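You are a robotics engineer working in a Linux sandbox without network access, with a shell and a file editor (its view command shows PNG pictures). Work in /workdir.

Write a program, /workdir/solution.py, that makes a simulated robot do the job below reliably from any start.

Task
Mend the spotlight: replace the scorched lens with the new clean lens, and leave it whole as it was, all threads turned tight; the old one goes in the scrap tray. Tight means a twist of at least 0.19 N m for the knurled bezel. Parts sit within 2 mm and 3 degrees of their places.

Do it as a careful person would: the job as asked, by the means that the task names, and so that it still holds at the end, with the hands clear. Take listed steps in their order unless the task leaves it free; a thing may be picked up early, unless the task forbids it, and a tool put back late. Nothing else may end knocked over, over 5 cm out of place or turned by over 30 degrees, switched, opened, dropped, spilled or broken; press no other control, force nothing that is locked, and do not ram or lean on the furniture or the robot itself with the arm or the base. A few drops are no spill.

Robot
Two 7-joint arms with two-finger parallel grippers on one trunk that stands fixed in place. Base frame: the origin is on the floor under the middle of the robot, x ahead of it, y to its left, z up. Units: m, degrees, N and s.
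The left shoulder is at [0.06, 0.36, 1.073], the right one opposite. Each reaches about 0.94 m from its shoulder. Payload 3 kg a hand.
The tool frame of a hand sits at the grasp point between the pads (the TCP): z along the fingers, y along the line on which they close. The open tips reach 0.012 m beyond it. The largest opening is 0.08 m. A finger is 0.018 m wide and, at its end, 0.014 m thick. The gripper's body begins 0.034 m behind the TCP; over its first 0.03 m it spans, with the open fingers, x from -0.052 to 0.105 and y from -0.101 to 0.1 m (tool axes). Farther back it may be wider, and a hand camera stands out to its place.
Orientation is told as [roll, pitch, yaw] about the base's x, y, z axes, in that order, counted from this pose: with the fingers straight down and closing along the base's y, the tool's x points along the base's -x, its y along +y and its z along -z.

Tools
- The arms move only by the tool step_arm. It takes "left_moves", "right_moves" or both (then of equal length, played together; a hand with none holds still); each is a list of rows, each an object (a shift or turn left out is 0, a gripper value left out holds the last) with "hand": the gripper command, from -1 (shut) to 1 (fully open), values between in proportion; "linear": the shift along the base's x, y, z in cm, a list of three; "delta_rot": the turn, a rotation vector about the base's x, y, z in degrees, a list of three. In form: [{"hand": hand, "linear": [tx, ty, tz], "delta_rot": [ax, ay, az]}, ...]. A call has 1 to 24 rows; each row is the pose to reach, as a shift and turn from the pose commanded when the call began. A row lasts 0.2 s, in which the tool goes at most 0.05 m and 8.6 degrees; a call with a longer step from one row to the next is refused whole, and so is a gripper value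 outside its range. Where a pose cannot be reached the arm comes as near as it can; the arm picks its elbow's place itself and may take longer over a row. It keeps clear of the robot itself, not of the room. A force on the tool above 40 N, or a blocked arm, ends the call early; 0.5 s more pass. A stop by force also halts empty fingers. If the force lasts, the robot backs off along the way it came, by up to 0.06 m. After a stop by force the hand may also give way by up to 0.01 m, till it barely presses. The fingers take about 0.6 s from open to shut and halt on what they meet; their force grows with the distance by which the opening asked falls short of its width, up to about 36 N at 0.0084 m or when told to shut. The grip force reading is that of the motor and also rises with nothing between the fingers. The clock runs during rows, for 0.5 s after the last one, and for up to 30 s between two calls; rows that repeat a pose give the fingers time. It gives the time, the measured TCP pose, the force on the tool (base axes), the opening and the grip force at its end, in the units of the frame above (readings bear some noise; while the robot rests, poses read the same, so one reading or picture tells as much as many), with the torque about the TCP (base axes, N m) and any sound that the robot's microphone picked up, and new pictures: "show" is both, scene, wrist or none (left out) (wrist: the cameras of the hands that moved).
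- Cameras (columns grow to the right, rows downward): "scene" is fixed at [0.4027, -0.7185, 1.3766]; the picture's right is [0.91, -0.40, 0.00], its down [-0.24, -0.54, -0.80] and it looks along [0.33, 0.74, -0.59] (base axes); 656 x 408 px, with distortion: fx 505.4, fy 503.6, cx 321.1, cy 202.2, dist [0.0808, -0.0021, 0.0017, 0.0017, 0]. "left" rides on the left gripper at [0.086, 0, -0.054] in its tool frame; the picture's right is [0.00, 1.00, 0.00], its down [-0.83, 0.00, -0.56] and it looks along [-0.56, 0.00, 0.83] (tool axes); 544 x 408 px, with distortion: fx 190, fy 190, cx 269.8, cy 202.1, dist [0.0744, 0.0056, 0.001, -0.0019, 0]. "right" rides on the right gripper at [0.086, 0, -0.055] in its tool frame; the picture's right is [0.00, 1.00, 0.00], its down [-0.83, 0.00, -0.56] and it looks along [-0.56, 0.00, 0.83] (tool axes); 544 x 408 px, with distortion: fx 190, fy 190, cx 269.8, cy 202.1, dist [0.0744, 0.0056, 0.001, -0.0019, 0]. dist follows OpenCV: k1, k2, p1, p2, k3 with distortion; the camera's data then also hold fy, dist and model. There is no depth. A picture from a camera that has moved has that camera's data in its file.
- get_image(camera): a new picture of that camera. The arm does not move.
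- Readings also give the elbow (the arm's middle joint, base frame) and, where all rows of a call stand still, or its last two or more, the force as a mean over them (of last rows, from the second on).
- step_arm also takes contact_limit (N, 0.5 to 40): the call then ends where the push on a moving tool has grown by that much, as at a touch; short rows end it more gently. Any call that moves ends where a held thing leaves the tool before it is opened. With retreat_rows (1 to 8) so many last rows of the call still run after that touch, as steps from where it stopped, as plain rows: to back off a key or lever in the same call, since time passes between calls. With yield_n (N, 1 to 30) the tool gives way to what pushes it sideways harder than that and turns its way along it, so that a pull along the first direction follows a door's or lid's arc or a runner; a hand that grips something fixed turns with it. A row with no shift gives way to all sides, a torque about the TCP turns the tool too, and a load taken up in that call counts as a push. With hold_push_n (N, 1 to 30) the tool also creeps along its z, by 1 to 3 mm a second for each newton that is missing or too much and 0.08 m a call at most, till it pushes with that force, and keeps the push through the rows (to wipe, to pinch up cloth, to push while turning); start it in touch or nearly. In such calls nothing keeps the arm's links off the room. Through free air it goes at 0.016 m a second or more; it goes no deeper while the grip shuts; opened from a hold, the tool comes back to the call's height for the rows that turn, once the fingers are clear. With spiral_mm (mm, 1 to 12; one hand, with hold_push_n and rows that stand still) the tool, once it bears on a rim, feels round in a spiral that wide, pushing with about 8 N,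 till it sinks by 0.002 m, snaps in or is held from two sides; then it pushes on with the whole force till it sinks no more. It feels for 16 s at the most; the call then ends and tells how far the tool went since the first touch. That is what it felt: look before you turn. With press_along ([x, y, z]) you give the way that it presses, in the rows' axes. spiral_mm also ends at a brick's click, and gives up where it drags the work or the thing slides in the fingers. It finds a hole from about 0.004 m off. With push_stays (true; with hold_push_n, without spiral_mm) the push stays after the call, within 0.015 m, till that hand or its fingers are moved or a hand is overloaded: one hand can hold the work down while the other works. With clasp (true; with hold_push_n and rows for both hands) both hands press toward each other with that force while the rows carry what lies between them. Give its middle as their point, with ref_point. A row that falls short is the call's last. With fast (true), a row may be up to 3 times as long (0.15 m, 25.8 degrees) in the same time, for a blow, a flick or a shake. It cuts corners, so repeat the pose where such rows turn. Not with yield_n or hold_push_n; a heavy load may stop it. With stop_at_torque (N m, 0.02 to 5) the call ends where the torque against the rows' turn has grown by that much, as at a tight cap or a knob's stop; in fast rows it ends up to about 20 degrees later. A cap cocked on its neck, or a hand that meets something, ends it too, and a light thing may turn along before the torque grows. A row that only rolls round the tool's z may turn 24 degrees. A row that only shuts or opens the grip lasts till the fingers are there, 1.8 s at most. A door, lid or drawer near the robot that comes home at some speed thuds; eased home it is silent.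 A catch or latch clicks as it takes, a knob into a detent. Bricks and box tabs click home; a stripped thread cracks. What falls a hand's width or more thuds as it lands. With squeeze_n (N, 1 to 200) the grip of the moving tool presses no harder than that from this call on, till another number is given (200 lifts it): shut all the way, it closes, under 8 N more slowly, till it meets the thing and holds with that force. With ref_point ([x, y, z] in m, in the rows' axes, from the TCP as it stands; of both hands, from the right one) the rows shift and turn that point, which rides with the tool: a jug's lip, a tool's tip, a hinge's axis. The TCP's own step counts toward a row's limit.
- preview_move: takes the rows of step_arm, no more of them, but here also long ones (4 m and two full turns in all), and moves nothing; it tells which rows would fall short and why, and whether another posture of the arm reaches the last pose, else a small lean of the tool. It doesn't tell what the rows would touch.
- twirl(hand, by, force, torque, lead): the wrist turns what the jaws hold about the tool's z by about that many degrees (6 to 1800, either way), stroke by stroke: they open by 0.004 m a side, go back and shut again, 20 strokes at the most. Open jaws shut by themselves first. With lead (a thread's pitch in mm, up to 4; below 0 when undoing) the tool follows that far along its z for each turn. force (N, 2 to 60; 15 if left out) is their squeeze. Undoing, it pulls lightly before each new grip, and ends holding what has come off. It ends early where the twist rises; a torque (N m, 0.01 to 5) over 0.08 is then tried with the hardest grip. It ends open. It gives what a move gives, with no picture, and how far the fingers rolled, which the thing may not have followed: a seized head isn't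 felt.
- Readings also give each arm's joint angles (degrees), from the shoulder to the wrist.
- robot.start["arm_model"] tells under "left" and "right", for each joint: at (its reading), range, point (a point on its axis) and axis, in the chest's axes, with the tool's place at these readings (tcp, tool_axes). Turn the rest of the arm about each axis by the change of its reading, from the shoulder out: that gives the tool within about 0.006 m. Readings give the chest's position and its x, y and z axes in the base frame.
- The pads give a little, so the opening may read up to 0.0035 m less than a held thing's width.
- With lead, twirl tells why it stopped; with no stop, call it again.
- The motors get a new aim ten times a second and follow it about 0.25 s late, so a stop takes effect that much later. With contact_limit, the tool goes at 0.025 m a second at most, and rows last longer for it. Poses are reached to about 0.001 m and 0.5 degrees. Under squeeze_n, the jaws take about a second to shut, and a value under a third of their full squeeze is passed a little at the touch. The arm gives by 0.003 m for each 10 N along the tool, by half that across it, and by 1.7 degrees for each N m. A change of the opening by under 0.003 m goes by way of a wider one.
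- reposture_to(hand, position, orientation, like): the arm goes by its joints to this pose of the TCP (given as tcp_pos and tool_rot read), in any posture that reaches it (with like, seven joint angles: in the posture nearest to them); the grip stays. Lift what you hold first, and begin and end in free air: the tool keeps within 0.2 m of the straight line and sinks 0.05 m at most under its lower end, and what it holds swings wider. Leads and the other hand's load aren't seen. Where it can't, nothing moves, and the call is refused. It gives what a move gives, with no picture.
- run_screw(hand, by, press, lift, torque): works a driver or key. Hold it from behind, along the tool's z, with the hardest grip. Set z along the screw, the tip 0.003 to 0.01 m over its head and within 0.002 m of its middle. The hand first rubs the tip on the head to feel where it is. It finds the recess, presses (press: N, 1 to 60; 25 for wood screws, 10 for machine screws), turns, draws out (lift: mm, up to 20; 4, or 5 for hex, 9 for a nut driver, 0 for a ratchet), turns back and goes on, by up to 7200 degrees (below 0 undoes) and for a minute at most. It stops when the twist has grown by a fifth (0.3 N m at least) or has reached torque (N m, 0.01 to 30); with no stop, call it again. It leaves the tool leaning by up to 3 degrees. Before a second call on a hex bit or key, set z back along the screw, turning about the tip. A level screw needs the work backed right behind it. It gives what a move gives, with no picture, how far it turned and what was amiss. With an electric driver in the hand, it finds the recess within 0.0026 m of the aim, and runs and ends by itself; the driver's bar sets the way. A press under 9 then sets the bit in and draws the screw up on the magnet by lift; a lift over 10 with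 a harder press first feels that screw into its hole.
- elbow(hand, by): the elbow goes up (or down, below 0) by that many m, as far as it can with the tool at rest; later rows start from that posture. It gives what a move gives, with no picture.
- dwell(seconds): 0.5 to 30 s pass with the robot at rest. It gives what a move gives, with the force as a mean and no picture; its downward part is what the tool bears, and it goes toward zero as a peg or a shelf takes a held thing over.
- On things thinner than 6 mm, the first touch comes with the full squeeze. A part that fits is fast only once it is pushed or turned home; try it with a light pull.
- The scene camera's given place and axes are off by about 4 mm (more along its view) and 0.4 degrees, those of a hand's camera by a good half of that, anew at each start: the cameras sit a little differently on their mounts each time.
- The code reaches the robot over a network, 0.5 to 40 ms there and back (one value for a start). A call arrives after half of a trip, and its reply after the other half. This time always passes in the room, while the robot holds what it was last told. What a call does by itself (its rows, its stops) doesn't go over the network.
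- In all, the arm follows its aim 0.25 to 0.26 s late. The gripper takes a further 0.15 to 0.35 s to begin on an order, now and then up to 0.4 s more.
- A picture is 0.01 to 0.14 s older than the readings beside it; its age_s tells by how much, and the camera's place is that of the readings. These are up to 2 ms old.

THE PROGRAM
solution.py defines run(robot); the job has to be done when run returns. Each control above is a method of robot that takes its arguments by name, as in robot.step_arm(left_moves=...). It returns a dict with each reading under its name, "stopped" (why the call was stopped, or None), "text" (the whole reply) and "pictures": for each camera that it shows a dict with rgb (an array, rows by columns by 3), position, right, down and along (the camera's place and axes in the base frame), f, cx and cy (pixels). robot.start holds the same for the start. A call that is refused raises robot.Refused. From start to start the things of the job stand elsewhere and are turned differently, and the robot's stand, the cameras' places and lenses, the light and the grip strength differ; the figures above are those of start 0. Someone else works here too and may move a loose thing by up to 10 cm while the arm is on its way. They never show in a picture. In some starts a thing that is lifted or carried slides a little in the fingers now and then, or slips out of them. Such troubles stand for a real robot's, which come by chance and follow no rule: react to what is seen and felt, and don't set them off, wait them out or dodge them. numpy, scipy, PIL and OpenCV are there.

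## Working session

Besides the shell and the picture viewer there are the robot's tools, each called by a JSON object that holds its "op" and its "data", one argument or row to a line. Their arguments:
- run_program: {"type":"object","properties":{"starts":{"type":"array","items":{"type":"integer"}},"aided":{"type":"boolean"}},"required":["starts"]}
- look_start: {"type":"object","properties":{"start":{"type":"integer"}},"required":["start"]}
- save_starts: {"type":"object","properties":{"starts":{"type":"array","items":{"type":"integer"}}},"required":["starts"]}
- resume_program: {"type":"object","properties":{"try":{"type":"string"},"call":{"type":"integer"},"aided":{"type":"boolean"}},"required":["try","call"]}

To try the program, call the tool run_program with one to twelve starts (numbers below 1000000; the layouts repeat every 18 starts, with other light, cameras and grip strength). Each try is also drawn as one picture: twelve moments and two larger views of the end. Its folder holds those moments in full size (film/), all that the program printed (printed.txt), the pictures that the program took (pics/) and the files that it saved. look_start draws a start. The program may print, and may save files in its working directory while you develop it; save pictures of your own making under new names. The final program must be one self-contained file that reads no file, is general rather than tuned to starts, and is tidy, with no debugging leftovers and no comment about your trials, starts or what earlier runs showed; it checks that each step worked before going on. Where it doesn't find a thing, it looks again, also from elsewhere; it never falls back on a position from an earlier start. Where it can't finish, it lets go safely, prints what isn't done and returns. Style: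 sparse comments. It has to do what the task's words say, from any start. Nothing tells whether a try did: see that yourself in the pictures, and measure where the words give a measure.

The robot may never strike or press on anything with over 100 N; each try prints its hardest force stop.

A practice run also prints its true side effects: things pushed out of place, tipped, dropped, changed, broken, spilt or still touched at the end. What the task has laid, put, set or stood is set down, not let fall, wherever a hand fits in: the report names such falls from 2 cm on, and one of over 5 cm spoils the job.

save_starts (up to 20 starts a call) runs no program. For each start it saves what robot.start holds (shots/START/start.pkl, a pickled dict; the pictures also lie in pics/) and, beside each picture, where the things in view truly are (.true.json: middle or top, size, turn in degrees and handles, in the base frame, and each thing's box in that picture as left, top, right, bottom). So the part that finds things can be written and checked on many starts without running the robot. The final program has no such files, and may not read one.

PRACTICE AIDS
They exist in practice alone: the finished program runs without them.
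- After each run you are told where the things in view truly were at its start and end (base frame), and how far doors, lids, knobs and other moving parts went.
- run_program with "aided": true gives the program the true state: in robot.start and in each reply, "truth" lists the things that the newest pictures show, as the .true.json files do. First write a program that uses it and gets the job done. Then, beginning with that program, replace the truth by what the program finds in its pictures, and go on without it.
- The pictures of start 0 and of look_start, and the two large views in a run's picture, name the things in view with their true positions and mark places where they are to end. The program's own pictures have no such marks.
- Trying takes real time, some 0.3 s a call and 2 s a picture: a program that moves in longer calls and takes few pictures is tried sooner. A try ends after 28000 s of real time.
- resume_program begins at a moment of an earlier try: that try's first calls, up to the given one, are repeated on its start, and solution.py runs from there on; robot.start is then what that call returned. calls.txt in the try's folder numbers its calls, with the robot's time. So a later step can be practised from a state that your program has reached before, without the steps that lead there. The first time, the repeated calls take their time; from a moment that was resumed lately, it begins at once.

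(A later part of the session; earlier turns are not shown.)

```bash
cd /workdir && cat src/e_bench.py src/f_job.py src/z_dbg.py build.py
```

```text
class Bench:
    """What is known of the bench: its height, where the things are, and how tall the clutter on it is."""

    def __init__(self, z, spot):
        self.z, self.spot = z, spot
        self.parts, self.tray = {}, None
        self.clutter = np.full(GRID.shape[:2], 0.12, np.float32)

    def carve(self, view):
        """Where a line of sight ends on the bare bench or in the tray, nothing stands as high as that line."""
        if view.place[2] < self.z + 0.13:
            return
        mirror = view.hull(at(self.spot, self.z + SEAT) + drum(0.034, 0.024))
        bare = view.masks["bare"] * ~mirror
        bare, low = (cv2.erode(mask, np.ones((4, 4))) for mask in (bare, bare + view.masks["tray"]))
        for height in (0.0, 0.015, 0.03, 0.045, 0.06, 0.08, 0.1):
            pixels = view.project(np.dstack([GRID, np.full(GRID.shape[:2], self.z + height)]))
            free = sample(bare if height < TRAY[2] else low, pixels) > 0.9
            self.clutter[free] = np.minimum(self.clutter[free], height)

    def on_bench(self):
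        """How far each cell lies behind the front edge."""
        wood = ndimage.binary_opening(self.clutter == 0, iterations=3)
        edge = ndimage.median_filter(np.where(wood.any(0), wood.argmax(0), 0), 121)
        return GRID[..., 0] - GRID[edge, 0, 0]

    def heights(self, without=None):
        heights = np.where(self.on_bench() > 0.01, self.clutter, 0)
        from_spot = np.linalg.norm(GRID - self.spot, axis=-1)
        heights[from_spot < 0.068] = 0.004
        if self.tray:
            beyond = self.tray.beyond(GRID)
            heights[beyond < 0.008] = 0
            heights[beyond < 0] = TRAY[2]
            heights[beyond < -0.004] = TRAY_FLOOR
        for part, pose in self.parts.items():
            off = np.linalg.norm(GRID - pose.centre[:2], axis=-1)
            if part is without:
                near = (off < part.radius + 0.01) & (self.tray.beyond(GRID) > 0 if self.tray else True)
                heights[near] = 0
            else:
                heights[off < part.radius] = pose.centre[2] - self.z + part.foot
        heights[from_spot < 0.035] = TOP
        return heights

    def ground(self, p):
        """The height of what a part at p lies on."""
        if self.tray and self.tray.beyond(np.asarray(p)) < -0.01:
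            return self.z + TRAY_FLOOR
        return self.z

    def on_spotlight(self, p):
        return apart(p, self.spot) < 0.03

    def locate(self, views, part, hint=None):
        """A part that lies flat on the bench or in the tray; close to the hint, less evidence will do."""
        scores = np.mean([likeness(view, part, self.z + part.foot) for view in views], 0)
        best, found = 1.5, None
        for p, alike in peaks(scores, 0.3, 4):
            pose = fit(views, part, at(p, self.ground(p) + part.foot), UP, level(9))
            off = apart(p, self.spot if hint is None else hint)
            score = alike + 2 * pose.score + 0.3 * (off < 0.015) - 2 * max(0.0, off - 0.25)
            say('      cand', part.name, p, round(alike, 2), round(pose.score, 2), round(score, 2))  #DBG
            if score > best and not self.on_spotlight(p):
                best, found = score, pose
        return found


def widen(heights, margin):
    size = 2 * int(round(margin / CELL)) + 1
    return cv2.dilate(heights, cv2.getStructuringElement(cv2.MORPH_ELLIPSE, (size, size)))


def least_height(heights, p, points):
    """How high over the bench the TCP must be at p for these points round it to clear the heights."""
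    cells = np.round((points[:, :2] + p[:2] - GRID[0, 0]) / CELL).astype(int)
    rows, columns = np.clip(cells, 0, np.array(heights.shape) - 1).T
    return float((heights[rows, columns] - points[:, 2]).max())


Plan = namedtuple("Plan", "cost hand p e")


class Job:
    def __init__(self, robot):
        self.hands = [Hand(robot, "left"), Hand(robot, "right")]
        self.arm = self.bench = self.top_reading = None
        self.last_seen, self.failed_plans = {}, []
        self.to_undo, self.scrapped = THREAD, False

    # Looking

    def look(self, hand):
        view = hand.look()
        self.bench.carve(view)
        return view

    def note(self, part, pose):
        if pose:
            self.bench.parts[part], self.last_seen[part] = pose, pose.centre
        else:
            self.bench.parts.pop(part, None)
        return pose

    def spot_part(self, view, part):
        return self.note(part, self.bench.locate([view], part, self.last_seen.get(part)))

    def spot_tray(self, view):
        tray = find_tray([view], self.bench.z)
        say('      tray', tray)  #DBG
        self.bench.tray = tray or self.bench.tray
        return tray

    def views_round(self, hint):
        """Pictures of a place from above, then from other sides and with the other hand."""
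        first = min(self.hands, key=lambda hand: (not hand.load, hand.parked))
        for hand in (first, *(h for h in self.hands if h is not first and not first.load)):
            self.use(hand)
            for shift, turn, height in ((0, 0, 0.19), (0, 85, 0.19), (0, 170, 0.22), (0.1, -50, 0.28), (0.1, 50, 0.28)):
                p = at(hint, self.bench.z + (TRANSIT if hand.load else height)) - shift * unit(at(hint - hand.shoulder, 0))
                p[0] = min(p[0], self.bench.spot[0] + 0.03)
                while hand.stretch(p, [0, 0, 0]) > REACH - 0.03:
                    p -= 0.01 * unit(at(p - hand.shoulder, 0))
                self.rise(hand)
                hand.move(p, [0, 0, hand.bearing(p) + hand.sign * turn])
                yield self.look(hand)

    def search(self, part):
        bench = self.bench
        for view in self.views_round(self.last_seen.get(part, at(bench.spot, 0))):
            self.spot_tray(view)
            if self.spot_part(view, part):
                return bench.parts[part]
            seated = at(bench.spot, bench.z + SEAT + part.foot)
            if any(bench.on_spotlight(p) for p, _ in peaks(likeness(view, part, seated[2] + 0.004), 0.55, 3)):
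                return self.note(part, Pose(seated, UP, 0))
        raise Hitch(f"the {part.name} is not to be seen")

    def search_tray(self):
        hint = at(self.bench.tray.centre if self.bench.tray else self.bench.spot, 0)
        if not any(self.spot_tray(view) for view in self.views_round(hint)):
            raise Hitch("the scrap tray is not to be seen")

    # Moving about

    def rise(self, hand):
        if hand.p[2] < self.bench.z + TRANSIT - 0.002:
            hand.move(at(hand.p, self.bench.z + TRANSIT), stride=0.025)

    def park(self, hand):
        if not hand.parked:
            if self.bench:
                self.rise(hand)
            hand.move(hand.shoulder * [1, 1.25, 1] + [0.36, 0, -0.02], [0, 0, 0])
            hand.parked = True

    def use(self, hand):
        for other in self.hands:
            if other is not hand:
                self.park(other)

    def hover(self, hand, p, e):
        self.use(hand)
        self.rise(hand)
        hand.move(at(p, self.bench.z + TRANSIT), e)

    def carry(self, hand, p, e):
        """Takes the load to above p, no higher than the things on the way call for."""
        bench, part = self.bench, hand.load
        heights = widen(bench.heights(), 0.012)
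        count = int(max(apart(p, hand.p) / 0.012, np.linalg.norm(e - hand.e) / 6)) + 2
        places, turns = np.linspace(hand.p, p, count), np.linspace(hand.e, e, count)
        body, load = hand_points(2 * part.radius), drum(part.radius, 0) - UP * hand.hang
        need = [least_height(heights, q, np.vstack([body @ frame(a).T, load])) for q, a in zip(places, turns)]
        need = np.minimum(ndimage.maximum_filter1d(need, 3) + 0.015, TRANSIT) + bench.z
        need[-1] = max(need[-1], p[2] + 0.015)
        need = np.minimum(np.maximum.accumulate(need), np.maximum.accumulate(need[::-1])[::-1])
        if not hand.follow([(at(q, z), a) for q, z, a in zip(places, need, turns)], stride=0.02):
            raise Hitch(f"the {part.name} met something on its way")

    def plan(self, hands, p, opening, leans, without=None, level_lean=0):
        """The hand and orientation that reach p with most room and least lean; None if p is out of reach."""
        heights = self.bench.heights(without)
        tight, roomy = widen(heights, 0.004), widen(heights + 0.01 * (heights > 0.01), 0.02)
        points, plans = hand_points(opening), []
        for hand, lean in itertools.product(hands, leans):
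            q = p + UP * 0.003 * (lean != 0)
            for yaw in np.linspace(*hand.yaws(p), 25):
                e = np.array([0, lean, yaw])
                if hand.stretch(q, e) > REACH:
                    continue
                round_tcp = points @ frame(e).T
                clash, crowd = (max(0, least_height(h, q, round_tcp) + self.bench.z - q[2]) for h in (tight, roomy))
                cost = (100 * (clash > 0.001) + 3000 * clash + 200 * crowd + 0.02 * abs(yaw - hand.e[2])
                        + 20 * (lean != level_lean) + 0.7 * abs(lean - level_lean) + 35 * (hand is not hands[0]))
                cost += 60 * sum(old.hand is hand and apart(old.p, q) < 0.02 and np.abs(old.e - e).max() < 25
                                 for old in self.failed_plans)
                plans.append(Plan(cost, hand, q, e))
        return min(plans, key=lambda plan: plan.cost, default=None)

    def descend(self, plan, z):
        try:
            plan.hand.lower(z)
        except Slipped:
            raise
        except Hitch:
            self.failed_plans.append(plan)
            raise

    # Picking up and setting down

    def take(self, hand, part, hang):
        hand.shut(part)
        hand.load, hand.hang, hand.lean = part, hang, round(hand.e[1])
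        self.note(part, None)

    def pick(self, part, hands):
        """Grips the part wherever it lies, looking at it again on the way down in case it was moved."""
        bench, opening = self.bench, min(0.08, 2 * part.radius + 0.022)
        for _ in range(5):
            pose = bench.parts.get(part) or self.search(part)
            if bench.on_spotlight(pose.centre):
                return self.pick_off_spotlight(part)
            plan = self.plan(hands, pose.centre + UP * part.grip, opening, LEANS, without=part)
            say('   plan', part.name, plan and (round(plan.cost), plan.hand.side, plan.p, plan.e))  #DBG
            if not plan:
                self.note(part, None)
                raise Hitch(f"the {part.name} is out of reach")
            hand = plan.hand
            self.hover(hand, plan.p, plan.e)
            hand.open(opening)
            for height in (0.045, 0.0):
                view = self.look(hand)
                self.spot_tray(view)
                seen = self.spot_part(view, part)
                if not seen or apart(seen.centre, pose.centre) > 0.008:
                    break
                hand.settle(at(seen.centre, hand.p[2]))
                self.descend(plan, plan.p[2] + height)
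            else:
                hand.settle(at(seen.centre, plan.p[2]))
                self.take(hand, part, plan.p[2] - seen.centre[2] + part.foot)
                return hand
        raise Hitch(f"the {part.name} is not where it was seen")

    def over_spotlight(self, yaw=None):
        low, high = self.arm.yaws(self.bench.spot)
        yaw = np.clip(self.arm.e[2], low, high) if yaw is None else yaw
        self.hover(self.arm, self.bench.spot, [0, 0, yaw])

    def pick_off_spotlight(self, part):
        """Shutting the fingers one way and then across it centres a part that lies askew."""
        bench, hand = self.bench, self.arm
        grip = at(bench.spot, bench.z + SEAT + part.foot + part.grip)
        low, high = hand.yaws(bench.spot)
        self.over_spotlight()
        hand.open()
        askew = bench.parts[part].score == 0
        self.note(part, None)
        hand.settle(at(grip, hand.p[2]))
        hand.lower(grip[2] + 0.003 * askew)
        if askew:
            hand.shut(part)
            hand.open()
            hand.roll(hand.e[2] + (90 if hand.e[2] < (low + high) / 2 else -90))
            hand.shut(part)
            hand.open()
        hand.settle(grip)
        self.take(hand, part, part.foot + part.grip)
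        return hand

    def holder(self, part):
        return next((hand for hand in self.hands if hand.load is part), None)

    def touch_down(self, plan):
        """Lowers the load onto the place; it is an obstacle if it touches too high."""
        hand = plan.hand
        self.descend(plan, min(hand.p[2], plan.p[2] + 0.012))
        z = hand.feel(plan.p[2] - 0.015)
        if z is None or z > plan.p[2] + 0.012:
            self.failed_plans.append(plan)
            raise Hitch(f"the {hand.load.name} did not come down where it should")

    def release(self, hand, play):
        part = hand.load
        self.last_seen[part] = hand.p.copy()
        hand.open(2 * part.radius + play)
        hand.move(hand.p + UP * 0.06, stride=0.02)
        return self.spot_part(self.look(hand), part)

    def lay_aside(self, hand, taker):
        """Sets the load down on a free piece of bench where the taker can grip it upright."""
        bench, part = self.bench, hand.load
        self.use(hand)
        for _ in range(3):
            room = ndimage.distance_transform_edt(bench.heights() < 0.01) * CELL
            room = np.minimum(room, bench.on_bench())
            from_spot = np.linalg.norm(GRID - bench.spot, axis=-1)
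            merit = np.minimum(room, 0.075) - 0.15 * np.abs(from_spot - 0.12) - (room < part.radius + 0.012)
            for one, limit in ((taker, 0.78), (hand, 0.78 + 0.003 * abs(hand.lean))):
                merit -= np.linalg.norm(GRID - one.shoulder[:2], axis=-1) > limit
            options = []
            while merit.max() > -0.1 and len(options) < 8:
                cell = np.unravel_index(merit.argmax(), merit.shape)
                down = self.plan([hand], at(GRID[cell], bench.z + hand.hang), 2 * part.radius + 0.016, [hand.lean],
                                 level_lean=hand.lean)
                up = self.plan([taker], at(GRID[cell], bench.z + part.foot + part.grip), 0.08, [0])
                if down and up:
                    options.append((down.cost + up.cost - 600 * merit[cell], len(options), down))
                merit -= np.linalg.norm(GRID - GRID[cell], axis=-1) < 0.025
            if not options:
                raise Hitch(f"there is no free place for the {part.name}")
            plan = min(options)[2]
            say('   aside', part.name, round(plan.cost), plan.p, plan.e, [round(o[0]) for o in options])  #DBG
            self.carry(hand, plan.p, plan.e)
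            view = self.look(hand)
            self.spot_tray(view)
            below = at(plan.p, bench.z + 0.005) + drum(part.radius + 0.01, 0)
            if max(sample(view.masks[key], view.project(below)).mean() for key in ("tray", NEW)) < 0.1:
                self.touch_down(plan)
                return self.release(hand, 0.016)
            self.failed_plans.append(plan)
        raise Hitch(f"there is no free place for the {part.name}")

    def seat(self, part):
        """Puts the part on the spotlight and lets go once it has sunk to its place."""
        bench, arm = self.bench, self.arm
        for _ in range(3):
            hand = self.holder(part) or self.pick(part, self.hands)
            if hand is arm and hand.lean == 0:
                break
            self.lay_aside(hand, arm)
        else:
            raise Hitch(f"the {part.name} cannot be gripped upright")
        self.use(arm)
        low, high = arm.yaws(bench.spot)
        seated = at(bench.spot, bench.z + SEAT + part.foot)
        self.carry(arm, seated + UP * part.grip, np.array([0, 0, np.clip(arm.e[2], low, high)]))

        view = self.look(arm)
        pose = in_hand(view, part)
        slide = pose.centre - view.tcp - view.axes[:, 2] * part.grip
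        ray = unit(pose.centre - view.place)
        slide -= ray * np.clip(slide @ ray, -0.003, 0.003)
        say('   in hand', part.name, 1000 * view.axes.T @ slide, round(tilt(pose.axis), 1), round(pose.score, 2))  #DBG
        if tilt(pose.axis) > 6 or abs(slide[2]) > 0.005 or np.linalg.norm(slide) > 0.008:
            self.lay_aside(arm, arm)
            raise Hitch(f"the {part.name} has slid in the fingers")

        aim = seated + UP * part.grip - slide
        clear = 0.012 if part is NEW else 0.024
        arm.settle(at(aim, arm.p[2]))
        arm.settle(aim + UP * clear)
        home = max(aim[2], bench.z + RIM + TIPS if part is NEW else 0) + 0.0025
        z = arm.feel(aim[2] - 0.006)
        for width in (4, 7):
            if z is not None and z > home:
                arm.step([{"linear": [0, 0, 0]}] * 3, hold_push_n=8, spiral_mm=width)
                arm.sync()
                z = arm.p[2]
        say('   seat', part.name, z and round(1000 * (z - aim[2]), 1), 1000 * (arm.p - aim))  #DBG
        if z is None or z > home:
            self.lay_aside(arm, arm)
            raise Hitch(f"the {part.name} does not go onto its seat")
        arm.open(2 * part.radius + 0.022)
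        self.note(part, Pose(seated, UP, 0))

    def gauge(self, opening):
        """The height of what stands on the spotlight, felt with the fingertips."""
        bench, arm = self.bench, self.arm
        arm.move(at(arm.p, bench.z + TOP + TIPS + 0.012))
        arm.open(opening)
        arm.settle(at(bench.spot, bench.z + TOP + TIPS + 0.012))
        z = arm.feel(bench.z + TOP + TIPS - 0.012)
        arm.move(at(bench.spot, bench.z + TOP + 0.028))
        arm.open()
        if z is None:
            raise Hitch("nothing is felt on top of the spotlight")
        return z - TIPS

    # The thread

    def grip_bezel(self, yaw, left_to_turn):
        bench, arm = self.bench, self.arm
        grip = at(bench.spot, bench.z + TOP - BEZEL.foot + BEZEL.grip + PITCH * np.clip(left_to_turn, 0, THREAD) / 360)
        arm.open()
        arm.roll(yaw)
        if arm.p[2] > grip[2] + 0.005:
            arm.settle(at(grip, arm.p[2]))
            arm.lower(grip[2])
        arm.settle(grip)
        arm.shut(BEZEL)

    def unscrew(self):
        """Undoes the bezel stroke by stroke until a light pull lifts it."""
        arm = self.arm
        low, high = arm.yaws(self.bench.spot)
        if apart(arm.p, self.bench.spot) > 0.005:
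            self.over_spotlight(low)
        for _ in range(THREAD // STROKE + 4):
            self.grip_bezel(low, THREAD - self.to_undo)
            arm.roll(high, swing=10 if self.to_undo >= THREAD else 22, stop_at_torque=1.2)
            self.to_undo -= arm.e[2] - low
            if self.to_undo <= 0:
                arm.load, arm.hang, arm.lean = BEZEL, BEZEL.foot + BEZEL.grip, 0
                if arm.go(arm.p + UP * 0.008, stride=0.002, contact_limit=6):
                    return
                arm.load = None
        raise Hitch("the bezel does not come off its thread")

    def screw_on(self):
        """Turns the bezel until the twist is well over the least asked; the angle turned, or None if it stays loose."""
        arm = self.arm
        low, high = arm.yaws(self.bench.spot)
        turned = 0
        while turned < THREAD + 2 * STROKE:
            self.grip_bezel(high, THREAD - turned)
            brisk = np.clip(THREAD - 120 - turned, 0, STROKE)
            free = brisk < 10 or arm.roll(high - brisk, swing=22 if turned else 12, stop_at_torque=0.3)
            if free and arm.e[2] > low + 1:
                free = arm.roll(low, swing=6, stop_at_torque=0.15)
            # A stop lets the wrist spring back, so the last of the twist is put on in small steps.
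            for _ in range(0 if free else 18):
                arm.roll(arm.e[2] - 2)
                if arm.read("moment")[2] > TWIST:
                    arm.rest()
                    if arm.read("moment")[2] > TWIST - 0.06:
                        turned += high - arm.e[2]
                        arm.open()
                        return turned
            turned += max(high - arm.e[2], 30)
        arm.open()
        return None

    # The steps

    def survey(self):
        views = []
        for ahead, aside, up in ((0.58, 0.19, -0.04), (0.5, 0.17, 0.04), (0.62, 0.25, 0.04), (0.42, 0.22, 0.0)):
            for hand in sorted(self.hands, key=lambda hand: -abs(hand.p[1])):
                hand.go([hand.shoulder[0] + ahead, -aside * hand.sign, hand.shoulder[2] + up], [0, 0, 0])
            views += [hand.look() for hand in self.hands]
            centre = find_spotlight(views[-2:])
            if centre is not None:
                break
        else:
            raise Hitch("the spotlight is not to be seen")
        say('   spotlight', centre)  #DBG
        self.bench = bench = Bench(centre[2] + BEZEL.foot - TOP, centre[:2])
        self.hands.sort(key=lambda hand: apart(hand.shoulder, centre))
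        self.arm = arm = self.hands[0]

        self.use(arm)
        low, high = arm.yaws(centre)
        arm.move(at(centre, bench.z + TOP + 0.08), [0, 0, arm.bearing(centre)])
        close = [arm.look()]
        arm.roll(high)
        arm.lower(bench.z + TOP + 0.03)
        for yaw in np.linspace(high, low, 4):
            arm.roll(yaw)
            close.append(arm.look())
        bench.spot = calibrate(close, centre)[1][:2]
        bench.z = self.gauge(0.044) - TOP
        arm.camera_error, centre = calibrate(close, at(bench.spot, bench.z + TOP - BEZEL.foot))
        bench.spot = centre[:2]
        say('   calibrated', bench.z, bench.spot, 1000 * arm.camera_error)  #DBG

        for view in views + close:
            bench.carve(view)
        bench.tray = find_tray(views[-2:], bench.z)
        for some in (views[-2:], *([view] for view in views + close)):
            if self.note(NEW, bench.locate(some, NEW)):
                break
        self.note(OLD, Pose(at(bench.spot, bench.z + SEAT + OLD.foot), UP, 1))
        if not bench.tray:
            self.search_tray()
        if NEW not in bench.parts:
            self.search(NEW)

    def remove_bezel(self):
        if BEZEL not in self.last_seen and not self.holder(BEZEL):
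            self.unscrew()
        if not self.holder(BEZEL):
            if not self.bench.on_spotlight(self.search(BEZEL).centre):
                return
            self.pick(BEZEL, self.hands)
        self.lay_aside(self.holder(BEZEL), self.arm)

    def plan_tray(self, hand):
        tray, plans = self.bench.tray, []
        for shift in (0, 0.014):
            p = at(tray.centre, self.bench.z + TRAY_FLOOR + hand.hang) - shift * unit(at(tray.centre - hand.shoulder[:2], 0))
            leans = {lean for lean in LEANS if abs(lean - hand.lean) <= 30} | {hand.lean}
            plans.append(self.plan([hand], p, 2 * OLD.radius + 0.008, sorted(leans), level_lean=hand.lean))
        plans = [plan._replace(cost=plan.cost + 3 * k) for k, plan in enumerate(plans) if plan]
        return min(plans, key=lambda plan: plan.cost, default=None)

    def scrap_old_lens(self):
        bench = self.bench
        hand = self.holder(OLD) or self.pick(OLD, self.hands)
        for _ in range(5):
            plan, tray = self.plan_tray(hand), bench.tray
            say('   plan tray', plan and (round(plan.cost), plan.hand.side, plan.p, plan.e))  #DBG
            if not plan:
                other = self.hands[hand is self.arm]
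                self.lay_aside(hand, other)
                hand = self.pick(OLD, [other])
                continue
            self.carry(hand, plan.p, plan.e)
            for last in (False, True):
                seen = self.spot_tray(self.look(hand))
                if not seen:
                    self.search_tray()
                if not seen or (seen.beyond(plan.p) > -0.022 if last else apart(seen.centre, tray.centre) > 0.01):
                    break
                if not last:
                    self.touch_down(plan)
            else:
                pose = self.release(hand, 0.008) or self.search(OLD)
                if bench.tray.beyond(pose.centre) > -0.015:
                    raise Hitch("the scorched lens is not in the tray")
                return
        raise Hitch("the scrap tray is not where it was seen")

    def fit_clean_lens(self):
        bench = self.bench
        self.seat(NEW)
        shoulder = self.gauge(0.034) - bench.z
        pose = fit([self.look(self.arm)], NEW, bench.parts[NEW].centre, UP, level(6))
        say('   lens', round(shoulder, 4), 1000 * (pose.centre[:2] - bench.spot), round(pose.score, 2))  #DBG
        if abs(shoulder - (SEAT + NEW.foot + NEW.height / 2)) > 0.0016 or apart(pose.centre, bench.spot) > 0.003:
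            raise Hitch("the clean lens does not lie flat in its seat")

    def fit_bezel(self):
        if self.to_undo > 0:
            self.unscrew()
        self.seat(BEZEL)
        self.to_undo = THREAD
        turned = self.screw_on()
        proud = self.gauge(0.044) - self.bench.z - TOP
        say('   screwed', turned, round(1000 * proud, 2))  #DBG
        if turned is None or proud > 0.001:
            self.to_undo = THREAD - 360 * proud / PITCH + 180
            raise Hitch("the bezel is not down and tight")

    def check_tray(self):
        if self.holder(OLD) or self.bench.tray.beyond(self.search(OLD).centre) > -0.012:
            self.scrap_old_lens()

    def attempt(self, step):
        for tries_left in range(5, -1, -1):
            try:
                return step()
            except Hitch as hitch:
                say('HITCH', step.__name__, repr(hitch))  #DBG
                if isinstance(hitch, Slipped):
                    part, place = hitch.args
                    self.note(part, None)
                    self.last_seen[part] = place
                    for hand in self.hands:
                        if not hand.parked:
                            hand.open()
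                    hitch = Hitch(f"the {part.name} slipped from the fingers")
                if not tries_left:
                    raise hitch

    def withdraw(self):
        for hand in self.hands:
            if hand.load:
                self.lay_aside(hand, hand)
        for hand in sorted(self.hands, key=lambda hand: hand.parked):
            if not hand.parked:
                hand.open(min(0.08, hand.read("gripper_width") + 0.012))
            self.park(hand)


def run(robot):
    job = Job(robot)
    steps = [("find the spotlight, the clean lens and the tray", job.survey),
             ("take the bezel off", job.remove_bezel),
             ("put the scorched lens in the scrap tray", job.scrap_old_lens),
             ("put the clean lens in", job.fit_clean_lens),
             ("screw the bezel on tight", job.fit_bezel),
             ("see that the scorched lens is still in the tray", job.check_tray)]
    try:
        while steps:
            say('==', steps[0][0])  #DBG
            job.attempt(steps[0][1])
            steps.pop(0)
        print("Done: the clean lens is in, the bezel is tight and the scorched lens is in the tray.")
    except (Hitch, robot.Refused) as reason:
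        print(f"Stopped: {reason}. Not done: {'; '.join(name for name, _ in steps)}.")
    try:
        job.attempt(job.withdraw)
    except (Hitch, robot.Refused) as reason:
        print(f"The hands are not clear: {reason}.")


import pickle, time
np.set_printoptions(suppress=True, linewidth=220, precision=4)
LOG = open('log.txt', 'w'); CALLS = open('moves.txt', 'w'); DATA = []; NOW = [0, 0]
def say(*a):
    print(f'[{NOW[1]} {NOW[0]}]', *a, file=LOG); LOG.flush(); print(*a, file=CALLS)
def log(h, rows, options):
    r = h.reply; NOW[0] = r['t']; NOW[1] += 1
    extra = [l[:130] for l in r['text'].split('\n') if not l.startswith(('left', 'right', 'chest', 't:', 'picture', 'new pic'))]
    print(NOW[1], h.side[0], r['t'], len(rows), rows[-1].get('hand', ''), options or '', h.read('tcp_pos'), h.read('tool_rot'), 'F', h.read('contact_force'), 'Mz', h.read('moment')[2], 'w', h.read('gripper_width'), extra or '', file=CALLS); CALLS.flush()
    if any('heard' in l for l in extra): say('HEARD', extra)
def keep(h):
    d = dict(h.reply['pictures'][h.side]); d['rgb'] = cv2.imencode('.png', d['rgb'])[1]
    DATA.append(dict(tag=NOW[1], cam=h.side, pic=d, truth=h.reply.get('truth'), tcp=h.read('tcp_pos'), rot=h.read('tool_rot'), w=h.read('gripper_width'), load=h.load and h.load.name, err=h.camera_error, hue=h.hue))
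    pickle.dump(DATA, open('data.pkl', 'wb'))
    if h.reply.get('truth'): say('      truth', [(t['name'][:5], t['centre'], t['tilt']) for t in h.reply['truth'] if t['name'] in ('knurled bezel', 'scorched lens', 'clean lens', 'scrap tray')])
import sys,glob
mode=sys.argv[1] if len(sys.argv)>1 else 'dbg'
s=''.join(open(f).read() for f in sorted(glob.glob('src/[a-f]_*.py')))
if mode=='final': s=''.join(l for l in s.splitlines(True) if '#DBG' not in l)
else:
    s+=open('src/z_dbg.py').read()
    for f in sys.argv[2:]: s+='\n'+open(f).read()
open('solution.py','w').write(s); compile(s,'solution.py','exec'); print(len(s.splitlines()),'lines')
```

```bash
cd /workdir && grep -v truth runs/017_start27/log.txt | cut -c1-170 | tail -80; sed -n 55,100p runs/017_start27/moves.txt | cut -c1-230; cat data.py tl.py
```

```text
[97 145.3]       tray Tray(centre=array([ 0.6275, -0.185 ]), turn=np.float64(1.8325957145940461))
[97 145.3]    plan tray (4, 'right', array([ 0.6275, -0.185 ,  0.7635]), array([ 0.    ,  0.    , 17.1354]))
[99 148.4]       tray Tray(centre=array([ 0.6175, -0.185 ]), turn=np.float64(0.2617993877991494))
[99 148.4]    plan tray (4, 'right', array([ 0.6175, -0.185 ,  0.7635]), array([ 0.    ,  0.    , 17.4242]))
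[101 150.7]       tray Tray(centre=array([ 0.615, -0.185]), turn=np.float64(0.2617993877991494))
[104 155.4]       tray None
[107 158.9]       tray Tray(centre=array([ 0.6275, -0.185 ]), turn=np.float64(1.8325957145940461))
[107 158.9] HITCH scrap_old_lens Hitch('the scrap tray is not where it was seen')
[107 158.9]    plan tray (4, 'right', array([ 0.6275, -0.185 ,  0.7635]), array([ 0.    ,  0.    , 17.1354]))
[109 162.2]       tray Tray(centre=array([ 0.6175, -0.185 ]), turn=np.float64(0.2617993877991494))
[109 162.2]    plan tray (4, 'right', array([ 0.6175, -0.185 ,  0.7635]), array([ 0.    ,  0.    , 17.4242]))
[111 164.5]       tray None
[114 167.8]       tray Tray(centre=array([ 0.6275, -0.185 ]), turn=np.float64(1.8325957145940461))
[114 167.8]    plan tray (4, 'right', array([ 0.6275, -0.185 ,  0.7635]), array([ 0.    ,  0.    , 17.1354]))
[116 170.8]       tray Tray(centre=array([ 0.6175, -0.185 ]), turn=np.float64(0.2617993877991494))
[116 170.8]    plan tray (4, 'right', array([ 0.6175, -0.185 ,  0.7635]), array([ 0.    ,  0.    , 17.4242]))
[118 173.1]       tray None
[121 176.4]       tray Tray(centre=array([ 0.6275, -0.185 ]), turn=np.float64(1.8325957145940461))
[121 176.4]    plan tray (4, 'right', array([ 0.6275, -0.185 ,  0.7635]), array([ 0.    ,  0.    , 17.1354]))
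[123 179.5]       tray Tray(centre=array([ 0.6175, -0.185 ]), turn=np.float64(0.2617993877991494))
[123 179.5] HITCH scrap_old_lens Hitch('the scrap tray is not where it was seen')
[123 179.5]    plan tray (4, 'right', array([ 0.6175, -0.185 ,  0.7635]), array([ 0.    ,  0.    , 17.4242]))
[125 181.8]       tray None
[128 185.1]       tray Tray(centre=array([ 0.6275, -0.185 ]), turn=np.float64(1.8325957145940461))
[128 185.1]    plan tray (4, 'right', array([ 0.6275, -0.185 ,  0.7635]), array([ 0.    ,  0.    , 17.1354]))
[130 188.0] HITCH scrap_old_lens Slipped(Part(name='scorched lens', radius=0.0204, height=0.0146, inner=0.0153, rise=0.003, foot=0.0087, grip=0.011), array([ 0.6264, -0.1
[134 192.5]       tray Tray(centre=array([ 0.63 , -0.185]), turn=np.float64(1.8325957145940461))
[134 192.5]       cand scorched lens [ 0.63   -0.1825] 0.86 0.57 2.29
[134 192.5]       cand scorched lens [0.7225 0.33  ] 0.35 0.27 0.34
[134 192.5]    plan scorched lens (5, 'right', array([ 0.6281, -0.1842,  0.7635]), array([ 0.    ,  0.    , 57.1879]))
[137 196.6]       tray Tray(centre=array([ 0.6275, -0.1825]), turn=np.float64(1.8325957145940461))
[137 196.6]       cand scorched lens [ 0.63 -0.18] 0.81 0.5 2.12
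[137 196.6]       cand scorched lens [ 0.6575 -0.2325] 0.38 0.07 0.51
[142 203.5]       tray Tray(centre=array([ 0.63  , -0.1775]), turn=np.float64(1.8325957145940461))
[142 203.5]       cand scorched lens [ 0.63 -0.18] 0.75 0.54 2.12
[147 210.3]    plan tray (4, 'right', array([ 0.63  , -0.1775,  0.7635]), array([ 0.    ,  0.    , 57.7509]))
[149 212.4]       tray Tray(centre=array([ 0.6175, -0.185 ]), turn=np.float64(0.2617993877991494))
[149 212.4]    plan tray (4, 'right', array([ 0.6175, -0.185 ,  0.7635]), array([ 0.    ,  0.    , 57.4242]))
[151 214.9]       tray Tray(centre=array([ 0.6175, -0.1825]), turn=np.float64(0.2617993877991494))
[154 220.1]       tray None
[157 224.5]       tray Tray(centre=array([ 0.6275, -0.185 ]), turn=np.float64(1.8325957145940461))
[157 224.5]    plan tray (4, 'right', array([ 0.6275, -0.185 ,  0.7635]), array([ 0.    ,  0.    , 17.1354]))
[159 227.7]       tray Tray(centre=array([ 0.6175, -0.185 ]), turn=np.float64(0.2617993877991494))
[159 227.7]    plan tray (4, 'right', array([ 0.6175, -0.185 ,  0.7635]), array([ 0.    ,  0.    , 17.4242]))
[161 229.9]       tray None
[164 233.2]       tray Tray(centre=array([ 0.6275, -0.185 ]), turn=np.float64(1.8325957145940461))
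[164 233.2]    plan tray (4, 'right', array([ 0.6275, -0.185 ,  0.7635]), array([ 0.    ,  0.    , 17.1354]))
[166 236.4]       tray Tray(centre=array([ 0.6175, -0.185 ]), turn=np.float64(0.2617993877991494))
[166 236.4] HITCH scrap_old_lens Hitch('the scrap tray is not where it was seen')
[166 236.4]    plan tray (4, 'right', array([ 0.6175, -0.185 ,  0.7635]), array([ 0.    ,  0.    , 17.4242]))
[168 238.6]       tray Tray(centre=array([ 0.6175, -0.185 ]), turn=np.float64(0.2617993877991494))
[171 243.4]       tray None
[174 246.9]       tray Tray(centre=array([ 0.6275, -0.185 ]), turn=np.float64(1.8325957145940461))
[174 246.9]    plan tray (4, 'right', array([ 0.6275, -0.185 ,  0.7635]), array([ 0.    ,  0.    , 17.1354]))
[176 249.9]       tray Tray(centre=array([ 0.6175, -0.185 ]), turn=np.float64(0.2617993877991494))
[176 249.9]    plan tray (4, 'right', array([ 0.6175, -0.185 ,  0.7635]), array([ 0.    ,  0.    , 17.4242]))
[178 252.1]       tray None
[181 255.4]       tray Tray(centre=array([ 0.6275, -0.185 ]), turn=np.float64(1.8325957145940461))
[181 255.4]    plan tray (4, 'right', array([ 0.6275, -0.185 ,  0.7635]), array([ 0.    ,  0.    , 17.1354]))
[183 258.7]       tray Tray(centre=array([ 0.6175, -0.185 ]), turn=np.float64(0.2617993877991494))
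[183 258.7]    plan tray (4, 'right', array([ 0.6175, -0.185 ,  0.7635]), array([ 0.    ,  0.    , 17.4242]))
[185 260.9]       tray Tray(centre=array([ 0.6175, -0.185 ]), turn=np.float64(0.2617993877991494))
[188 265.5]       tray None
[191 268.9]       tray Tray(centre=array([ 0.6275, -0.185 ]), turn=np.float64(1.8325957145940461))
[191 268.9] HITCH scrap_old_lens Hitch('the scrap tray is not where it was seen')
[191 268.9]    plan tray (4, 'right', array([ 0.6275, -0.185 ,  0.7635]), array([ 0.    ,  0.    , 17.1354]))
[193 273.5]       tray Tray(centre=array([ 0.6175, -0.185 ]), turn=np.float64(0.2617993877991494))
[193 273.5]    plan tray (4, 'right', array([ 0.6175, -0.185 ,  0.7635]), array([ 0.    ,  0.    , 17.4242]))
[195 275.7]       tray None
[198 279.0]       tray Tray(centre=array([ 0.6275, -0.185 ]), turn=np.float64(1.8325957145940461))
[198 279.0]    plan tray (4, 'right', array([ 0.6275, -0.185 ,  0.7635]), array([ 0.    ,  0.    , 17.1354]))
[200 282.0]       tray Tray(centre=array([ 0.6175, -0.185 ]), turn=np.float64(0.2617993877991494))
[200 282.0]    plan tray (4, 'right', array([ 0.6175, -0.185 ,  0.7635]), array([ 0.    ,  0.    , 17.4242]))
[202 284.2]       tray None
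[205 287.4]       tray Tray(centre=array([ 0.6275, -0.185 ]), turn=np.float64(1.8325957145940461))
[205 287.4]    plan tray (4, 'right', array([ 0.6275, -0.185 ,  0.7635]), array([ 0.    ,  0.    , 17.1354]))
[207 290.5]       tray Tray(centre=array([ 0.6175, -0.185 ]), turn=np.float64(0.2617993877991494))
[207 290.5] HITCH scrap_old_lens Hitch('the scrap tray is not where it was seen')
[207 290.5]    aside scorched lens 1 [ 0.7875 -0.2275  0.7595] [ 0.      0.     60.3208] [366, -43, -39, -15, -18, -3, 2, 364]
[209 296.1] HITCH withdraw Slipped(Part(name='scorched lens', radius=0.0204, height=0.0146, inner=0.0153, rise=0.003, foot=0.0087, grip=0.011), array([ 0.788 , -0.2266,  
43 r 62.8 7  {'stop_at_torque': 1.2} [ 0.7648 -0.1095  0.8317] [ -0.3   0.  102.4] F [-0.8 -1.2  4.6] Mz 0.05 w 0.0581 
44 r 64.1 4  {'stop_at_torque': 1.2} [ 0.7645 -0.11    0.8322] [  -0.2    0.2 -170.3] F [-1.5 -1.4  3. ] Mz 0.05 w 0.0581 
45 r 65.7 1 1.0  [ 0.7645 -0.11    0.8322] [  -0.2    0.2 -170.1] F [ 0.2  0.4 -1. ] Mz -0.01 w 0.08 
46 r 67.7 7   [ 0.7657 -0.1093  0.8309] [ 0.1 -0.1 36.4] F [0.3 0.5 0.4] Mz 0.01 w 0.08 
47 r 69.0 4   [ 0.7655 -0.1099  0.831 ] [  0.2  -0.1 -51.1] F [-0.3  0.6 -0.2] Mz 0.0 w 0.08 
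48 r 69.8 1   [ 0.765  -0.1097  0.8317] [  0.1  -0.2 -50.5] F [0.6 0.1 0.4] Mz 0.02 w 0.08 
49 r 71.4 1 -1 {'squeeze_n': 25} [ 0.7649 -0.1097  0.8317] [  0.1  -0.2 -50.5] F [ 0.6  0.3 -0.4] Mz 0.0 w 0.0585 
50 r 73.3 7  {'stop_at_torque': 1.2} [ 0.765  -0.1104  0.8324] [  0.    0.  102.2] F [ 0.2 -0.7  1.4] Mz 0.05 w 0.0578 
51 r 74.7 4  {'stop_at_torque': 1.2} [ 0.7653 -0.11    0.8329] [   0.    -0.1 -170.7] F [-0.1 -0.5  2.9] Mz -0.03 w 0.0578 
52 r 75.8 1 1.0  [ 0.7651 -0.1099  0.8317] [   0.    -0.1 -170.6] F [-0.2 -0.5 -0.5] Mz -0.03 w 0.0799 
53 r 77.8 7   [ 0.7643 -0.1099  0.8318] [ 0.1  0.  36.3] F [ 0.1 -0.2  0.5] Mz -0.03 w 0.0799 
54 r 79.1 4   [ 0.7646 -0.1106  0.8316] [  0.    0.1 -51.3] F [-0.5 -0.6 -0.9] Mz 0.0 w 0.0799 
55 r 79.8 1   [ 0.7646 -0.11    0.833 ] [ -0.1   0.  -50.8] F [-0.9 -1.   0.5] Mz -0.01 w 0.0799 
56 r 81.5 1 -1 {'squeeze_n': 25} [ 0.7648 -0.1098  0.8329] [ -0.1   0.  -50.8] F [ 0.   0.7 -0.4] Mz -0.01 w 0.0582 
57 r 83.4 7  {'stop_at_torque': 1.2} [ 0.765  -0.1101  0.8338] [ -0.1   0.1 102.3] F [ 0.7 -2.   1.6] Mz 0.01 w 0.0582 
58 r 84.8 4  {'stop_at_torque': 1.2} [ 0.7652 -0.1099  0.8343] [  -0.1    0.1 -170.1] F [3.4 0.  0.4] Mz -0.03 w 0.0581 
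59 r 85.9 1 1.0  [ 0.7645 -0.1105  0.8333] [  -0.1    0.1 -170.6] F [ 0.5  0.8 -0.8] Mz 0.02 w 0.0801 
60 r 88.0 7   [ 0.7648 -0.11    0.8323] [ 0.  -0.1 36.6] F [0.3 0.  0. ] Mz 0.01 w 0.0801 
61 r 89.4 4   [ 0.7649 -0.1097  0.8336] [  0.1  -0.1 -51.3] F [0.1 0.8 0.2] Mz -0.01 w 0.0801 
62 r 90.1 1   [ 0.7653 -0.1105  0.8346] [  0.1  -0.2 -50.8] F [-0.4  0.1  0. ] Mz 0.01 w 0.0801 
63 r 90.8 1   [ 0.7647 -0.1096  0.8343] [  0.1  -0.2 -50.8] F [ 0.  -0.2  0.1] Mz 0.0 w 0.0801 
64 r 92.5 1 -1 {'squeeze_n': 25} [ 0.7647 -0.1095  0.8343] [  0.   -0.2 -50.8] F [ 0.2 -0.5  0.8] Mz -0.05 w 0.0582 
65 r 94.4 7  {'stop_at_torque': 1.2} [ 0.765  -0.1101  0.8352] [  0.    0.  102.4] F [ 0.8 -1.3  2.2] Mz 0.0 w 0.0578 
66 r 95.8 4  {'stop_at_torque': 1.2} [ 0.7653 -0.1097  0.8353] [  -0.1   -0.2 -170.3] F [-0.2 -2.1  2.1] Mz -0.01 w 0.0578 
67 r 97.3 5  {'contact_limit': 6} [ 0.7656 -0.11    0.8416] [  -0.3   -0.3 -170.7] F [ 0.9  0.5 -1.7] Mz -0.01 w 0.0578 
   aside bezel 0 [ 0.6775 -0.0275  0.7563] [  0.       0.     178.2969] [-45, 393, -38, -42, -40, -41, -15, -18]
68 r 101.5 16   [ 0.6775 -0.0271  0.7712] [ -0.1  -0.1 178.1] F [ 0.2  0.9 -0.6] Mz -0.02 w 0.0578 
69 r 102.5 2  {'show': 'wrist'} [ 0.6776 -0.0273  0.7715] [ -0.1   0.  178.1] F [ 0.1 -0.2 -0.2] Mz 0.02 w 0.0578 
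      truth [('clean', [0.583, -0.069, 0.749], 0), ('knurl', [0.677, -0.027, 0.767], 0), ('scorc', [0.765, -0.11, 0.827], 0), ('scrap', [0.625, -0.186, 0.752], 0)]
      tray None
70 r 103.5 1  {'contact_limit': 4} [ 0.6776 -0.0274  0.7681] [ -0.1  -0.1 178.1] F [-0.3 -0.2 -0.2] Mz -0.01 w 0.0578 
71 r 106.2 19  {'contact_limit': 3} [ 0.6781 -0.0274  0.7571] [ -0.1  -0.1 178.1] F [-0.3 -1.4  0.8] Mz 0.02 w 0.0578 ["stopped in row 11 (right hand): the force on the tool changed by as much as was asked; the commanded pose now 
72 r 107.3 1 0.8250000000000002  [ 0.6774 -0.0266  0.7571] [ -0.1  -0.1 178.1] F [-0.3  0.  -1. ] Mz 0.01 w 0.0731 
73 r 108.4 3   [ 0.6768 -0.0276  0.8159] [ -0.1  -0.1 178. ] F [ 1.2 -0.3 -1.1] Mz -0.01 w 0.0731 
74 r 109.3 2  {'show': 'wrist'} [ 0.6767 -0.0277  0.817 ] [ -0.1  -0.1 178.1] F [-0.3  0.2  0.7] Mz -0.04 w 0.0731 
      truth [('clean', [0.583, -0.069, 0.749], 0), ('knurl', [0.677, -0.02, 0.753], 0), ('scorc', [0.765, -0.11, 0.827], 0), ('scrap', [0.625, -0.186, 0.752], 0)]
      cand bezel [ 0.675 -0.02 ] 1.0 0.61 2.52
      cand bezel [ 0.51   -0.0725] 0.36 0.11 0.57
      cand bezel [ 0.555 -0.245] 0.34 0.11 0.57
      cand bezel [ 0.49  -0.075] 0.34 0.07 0.47
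== put the scorched lens in the scrap tray
75 r 110.6 3   [ 0.6758 -0.0271  0.8729] [ -0.1  -0.1 178. ] F [-0.4 -0.8 -0.3] Mz 0.02 w 0.0731 
76 r 111.8 3   [ 0.7642 -0.1084  0.8768] [ -0.2  -0.2 178.1] F [-0.1  1.   0.1] Mz 0.0 w 0.0731 
77 r 112.7 1 1.0  [ 0.764  -0.1089  0.8763] [  0.    0.  178.1] F [ 0.1 -0.2  0.3] Mz 0.0 w 0.0799 
78 r 113.5 1   [ 0.764  -0.1089  0.8763] [  0.    0.  178.1] F [0.2 0.  0. ] Mz -0.03 w 0.0799 
79 r 114.2 1   [ 0.7648 -0.1093  0.8753] [  0.    0.  178.1] F [-0.3 -0.7  0.1] Mz 0.0 w 0.0799 
import pickle,cv2,numpy as np,glob
def load(run):
    D=pickle.load(open(f'runs/{run}/data.pkl','rb'))
    for d in D: d['pic']['rgb']=cv2.imdecode(d['pic']['rgb'],1)
    return D
def mont(ims,cols,out,sc=1):
    ims=[i if i.ndim==3 else np.dstack([i]*3) for i in ims]
    ims=[cv2.resize(np.clip(i,0,255).astype(np.uint8),None,fx=sc,fy=sc,interpolation=cv2.INTER_AREA if sc<1 else cv2.INTER_CUBIC) for i in ims]
    h=max(i.shape[0] for i in ims); w=max(i.shape[1] for i in ims)
    M=np.zeros((h*((len(ims)+cols-1)//cols),w*cols,3),np.uint8)
    for k,i in enumerate(ims): M[k//cols*h:k//cols*h+i.shape[0],k%cols*w:k%cols*w+i.shape[1]]=i
    cv2.imwrite(out,M[:,:,::-1])
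RUNS=['013_start13']+[f'014_start{s}' for s in (4,5,16,19,24,27)]
from data import *
import time,json
np.set_printoptions(suppress=True,precision=1,linewidth=200)
exec(''.join(open(f'src/{n}.py').read() for n in ('a_head','b_view','c_find')))
PART={'knurled bezel':BEZEL,'scorched lens':OLD,'clean lens':NEW}
def views(r):
    D=load(r); hue={}
    for d in D:
        if d['cam']=='scene': continue
        hue.setdefault(d['cam'],wood_hue(d['pic']['rgb']))
        d['T']={x['name']:x for x in d['truth'] or []}; d['held']=None
        for n,p in PART.items():
            if n in d['T'] and np.linalg.norm(np.array(d['T'][n]['centre'])-d['tcp'])<.016 and d['w']<.06 and (d['held'] is None): d['held']=n
        d['v']=View(d['pic'],hue[d['cam']],d['tcp'],frame(d['rot']),float(d['w']),PART.get(d['held']))
    return [d for d in D if 'v' in d]
def draw(d,part,poses,half=60,sc=4):
    v=d['v']; o=(v.project(poses[0].centre)-half).astype(int); o=np.clip(o,0,[544-2*half,408-2*half])
    im=cv2.resize(d['pic']['rgb'][o[1]:o[1]+2*half,o[0]:o[0]+2*half],None,fx=sc,fy=sc,interpolation=cv2.INTER_CUBIC); im=cv2.convertScaleAbs(im,alpha=1.4)
    for f,col in zip(poses,((255,0,0),(0,0,255),(255,255,255))):
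        out=rim(f.axis,60)[0]
        for r,h in ((part.radius,part.height/2),(part.radius,-part.height/2),(part.inner,part.height/2+part.rise)):
            for u in (v.project(f.centre+r*out+h*f.axis)-o+.5)*sc-.5: cv2.circle(im,tuple(int(round(x)) for x in u),1,col,-1)
    return im
def cal(r):
    D=views(r); V=[d['v'] for d in D if d['tag']=='spot']; c=np.array(D[2]['T']['knurled bezel']['centre']); c[2]=.8249
    err,cen,res=calibrate(V,c+[.002,-.002,0])
    for d in D:
        if d['cam']==D[2]['cam']: d['v'].correct(err)
    return D
```

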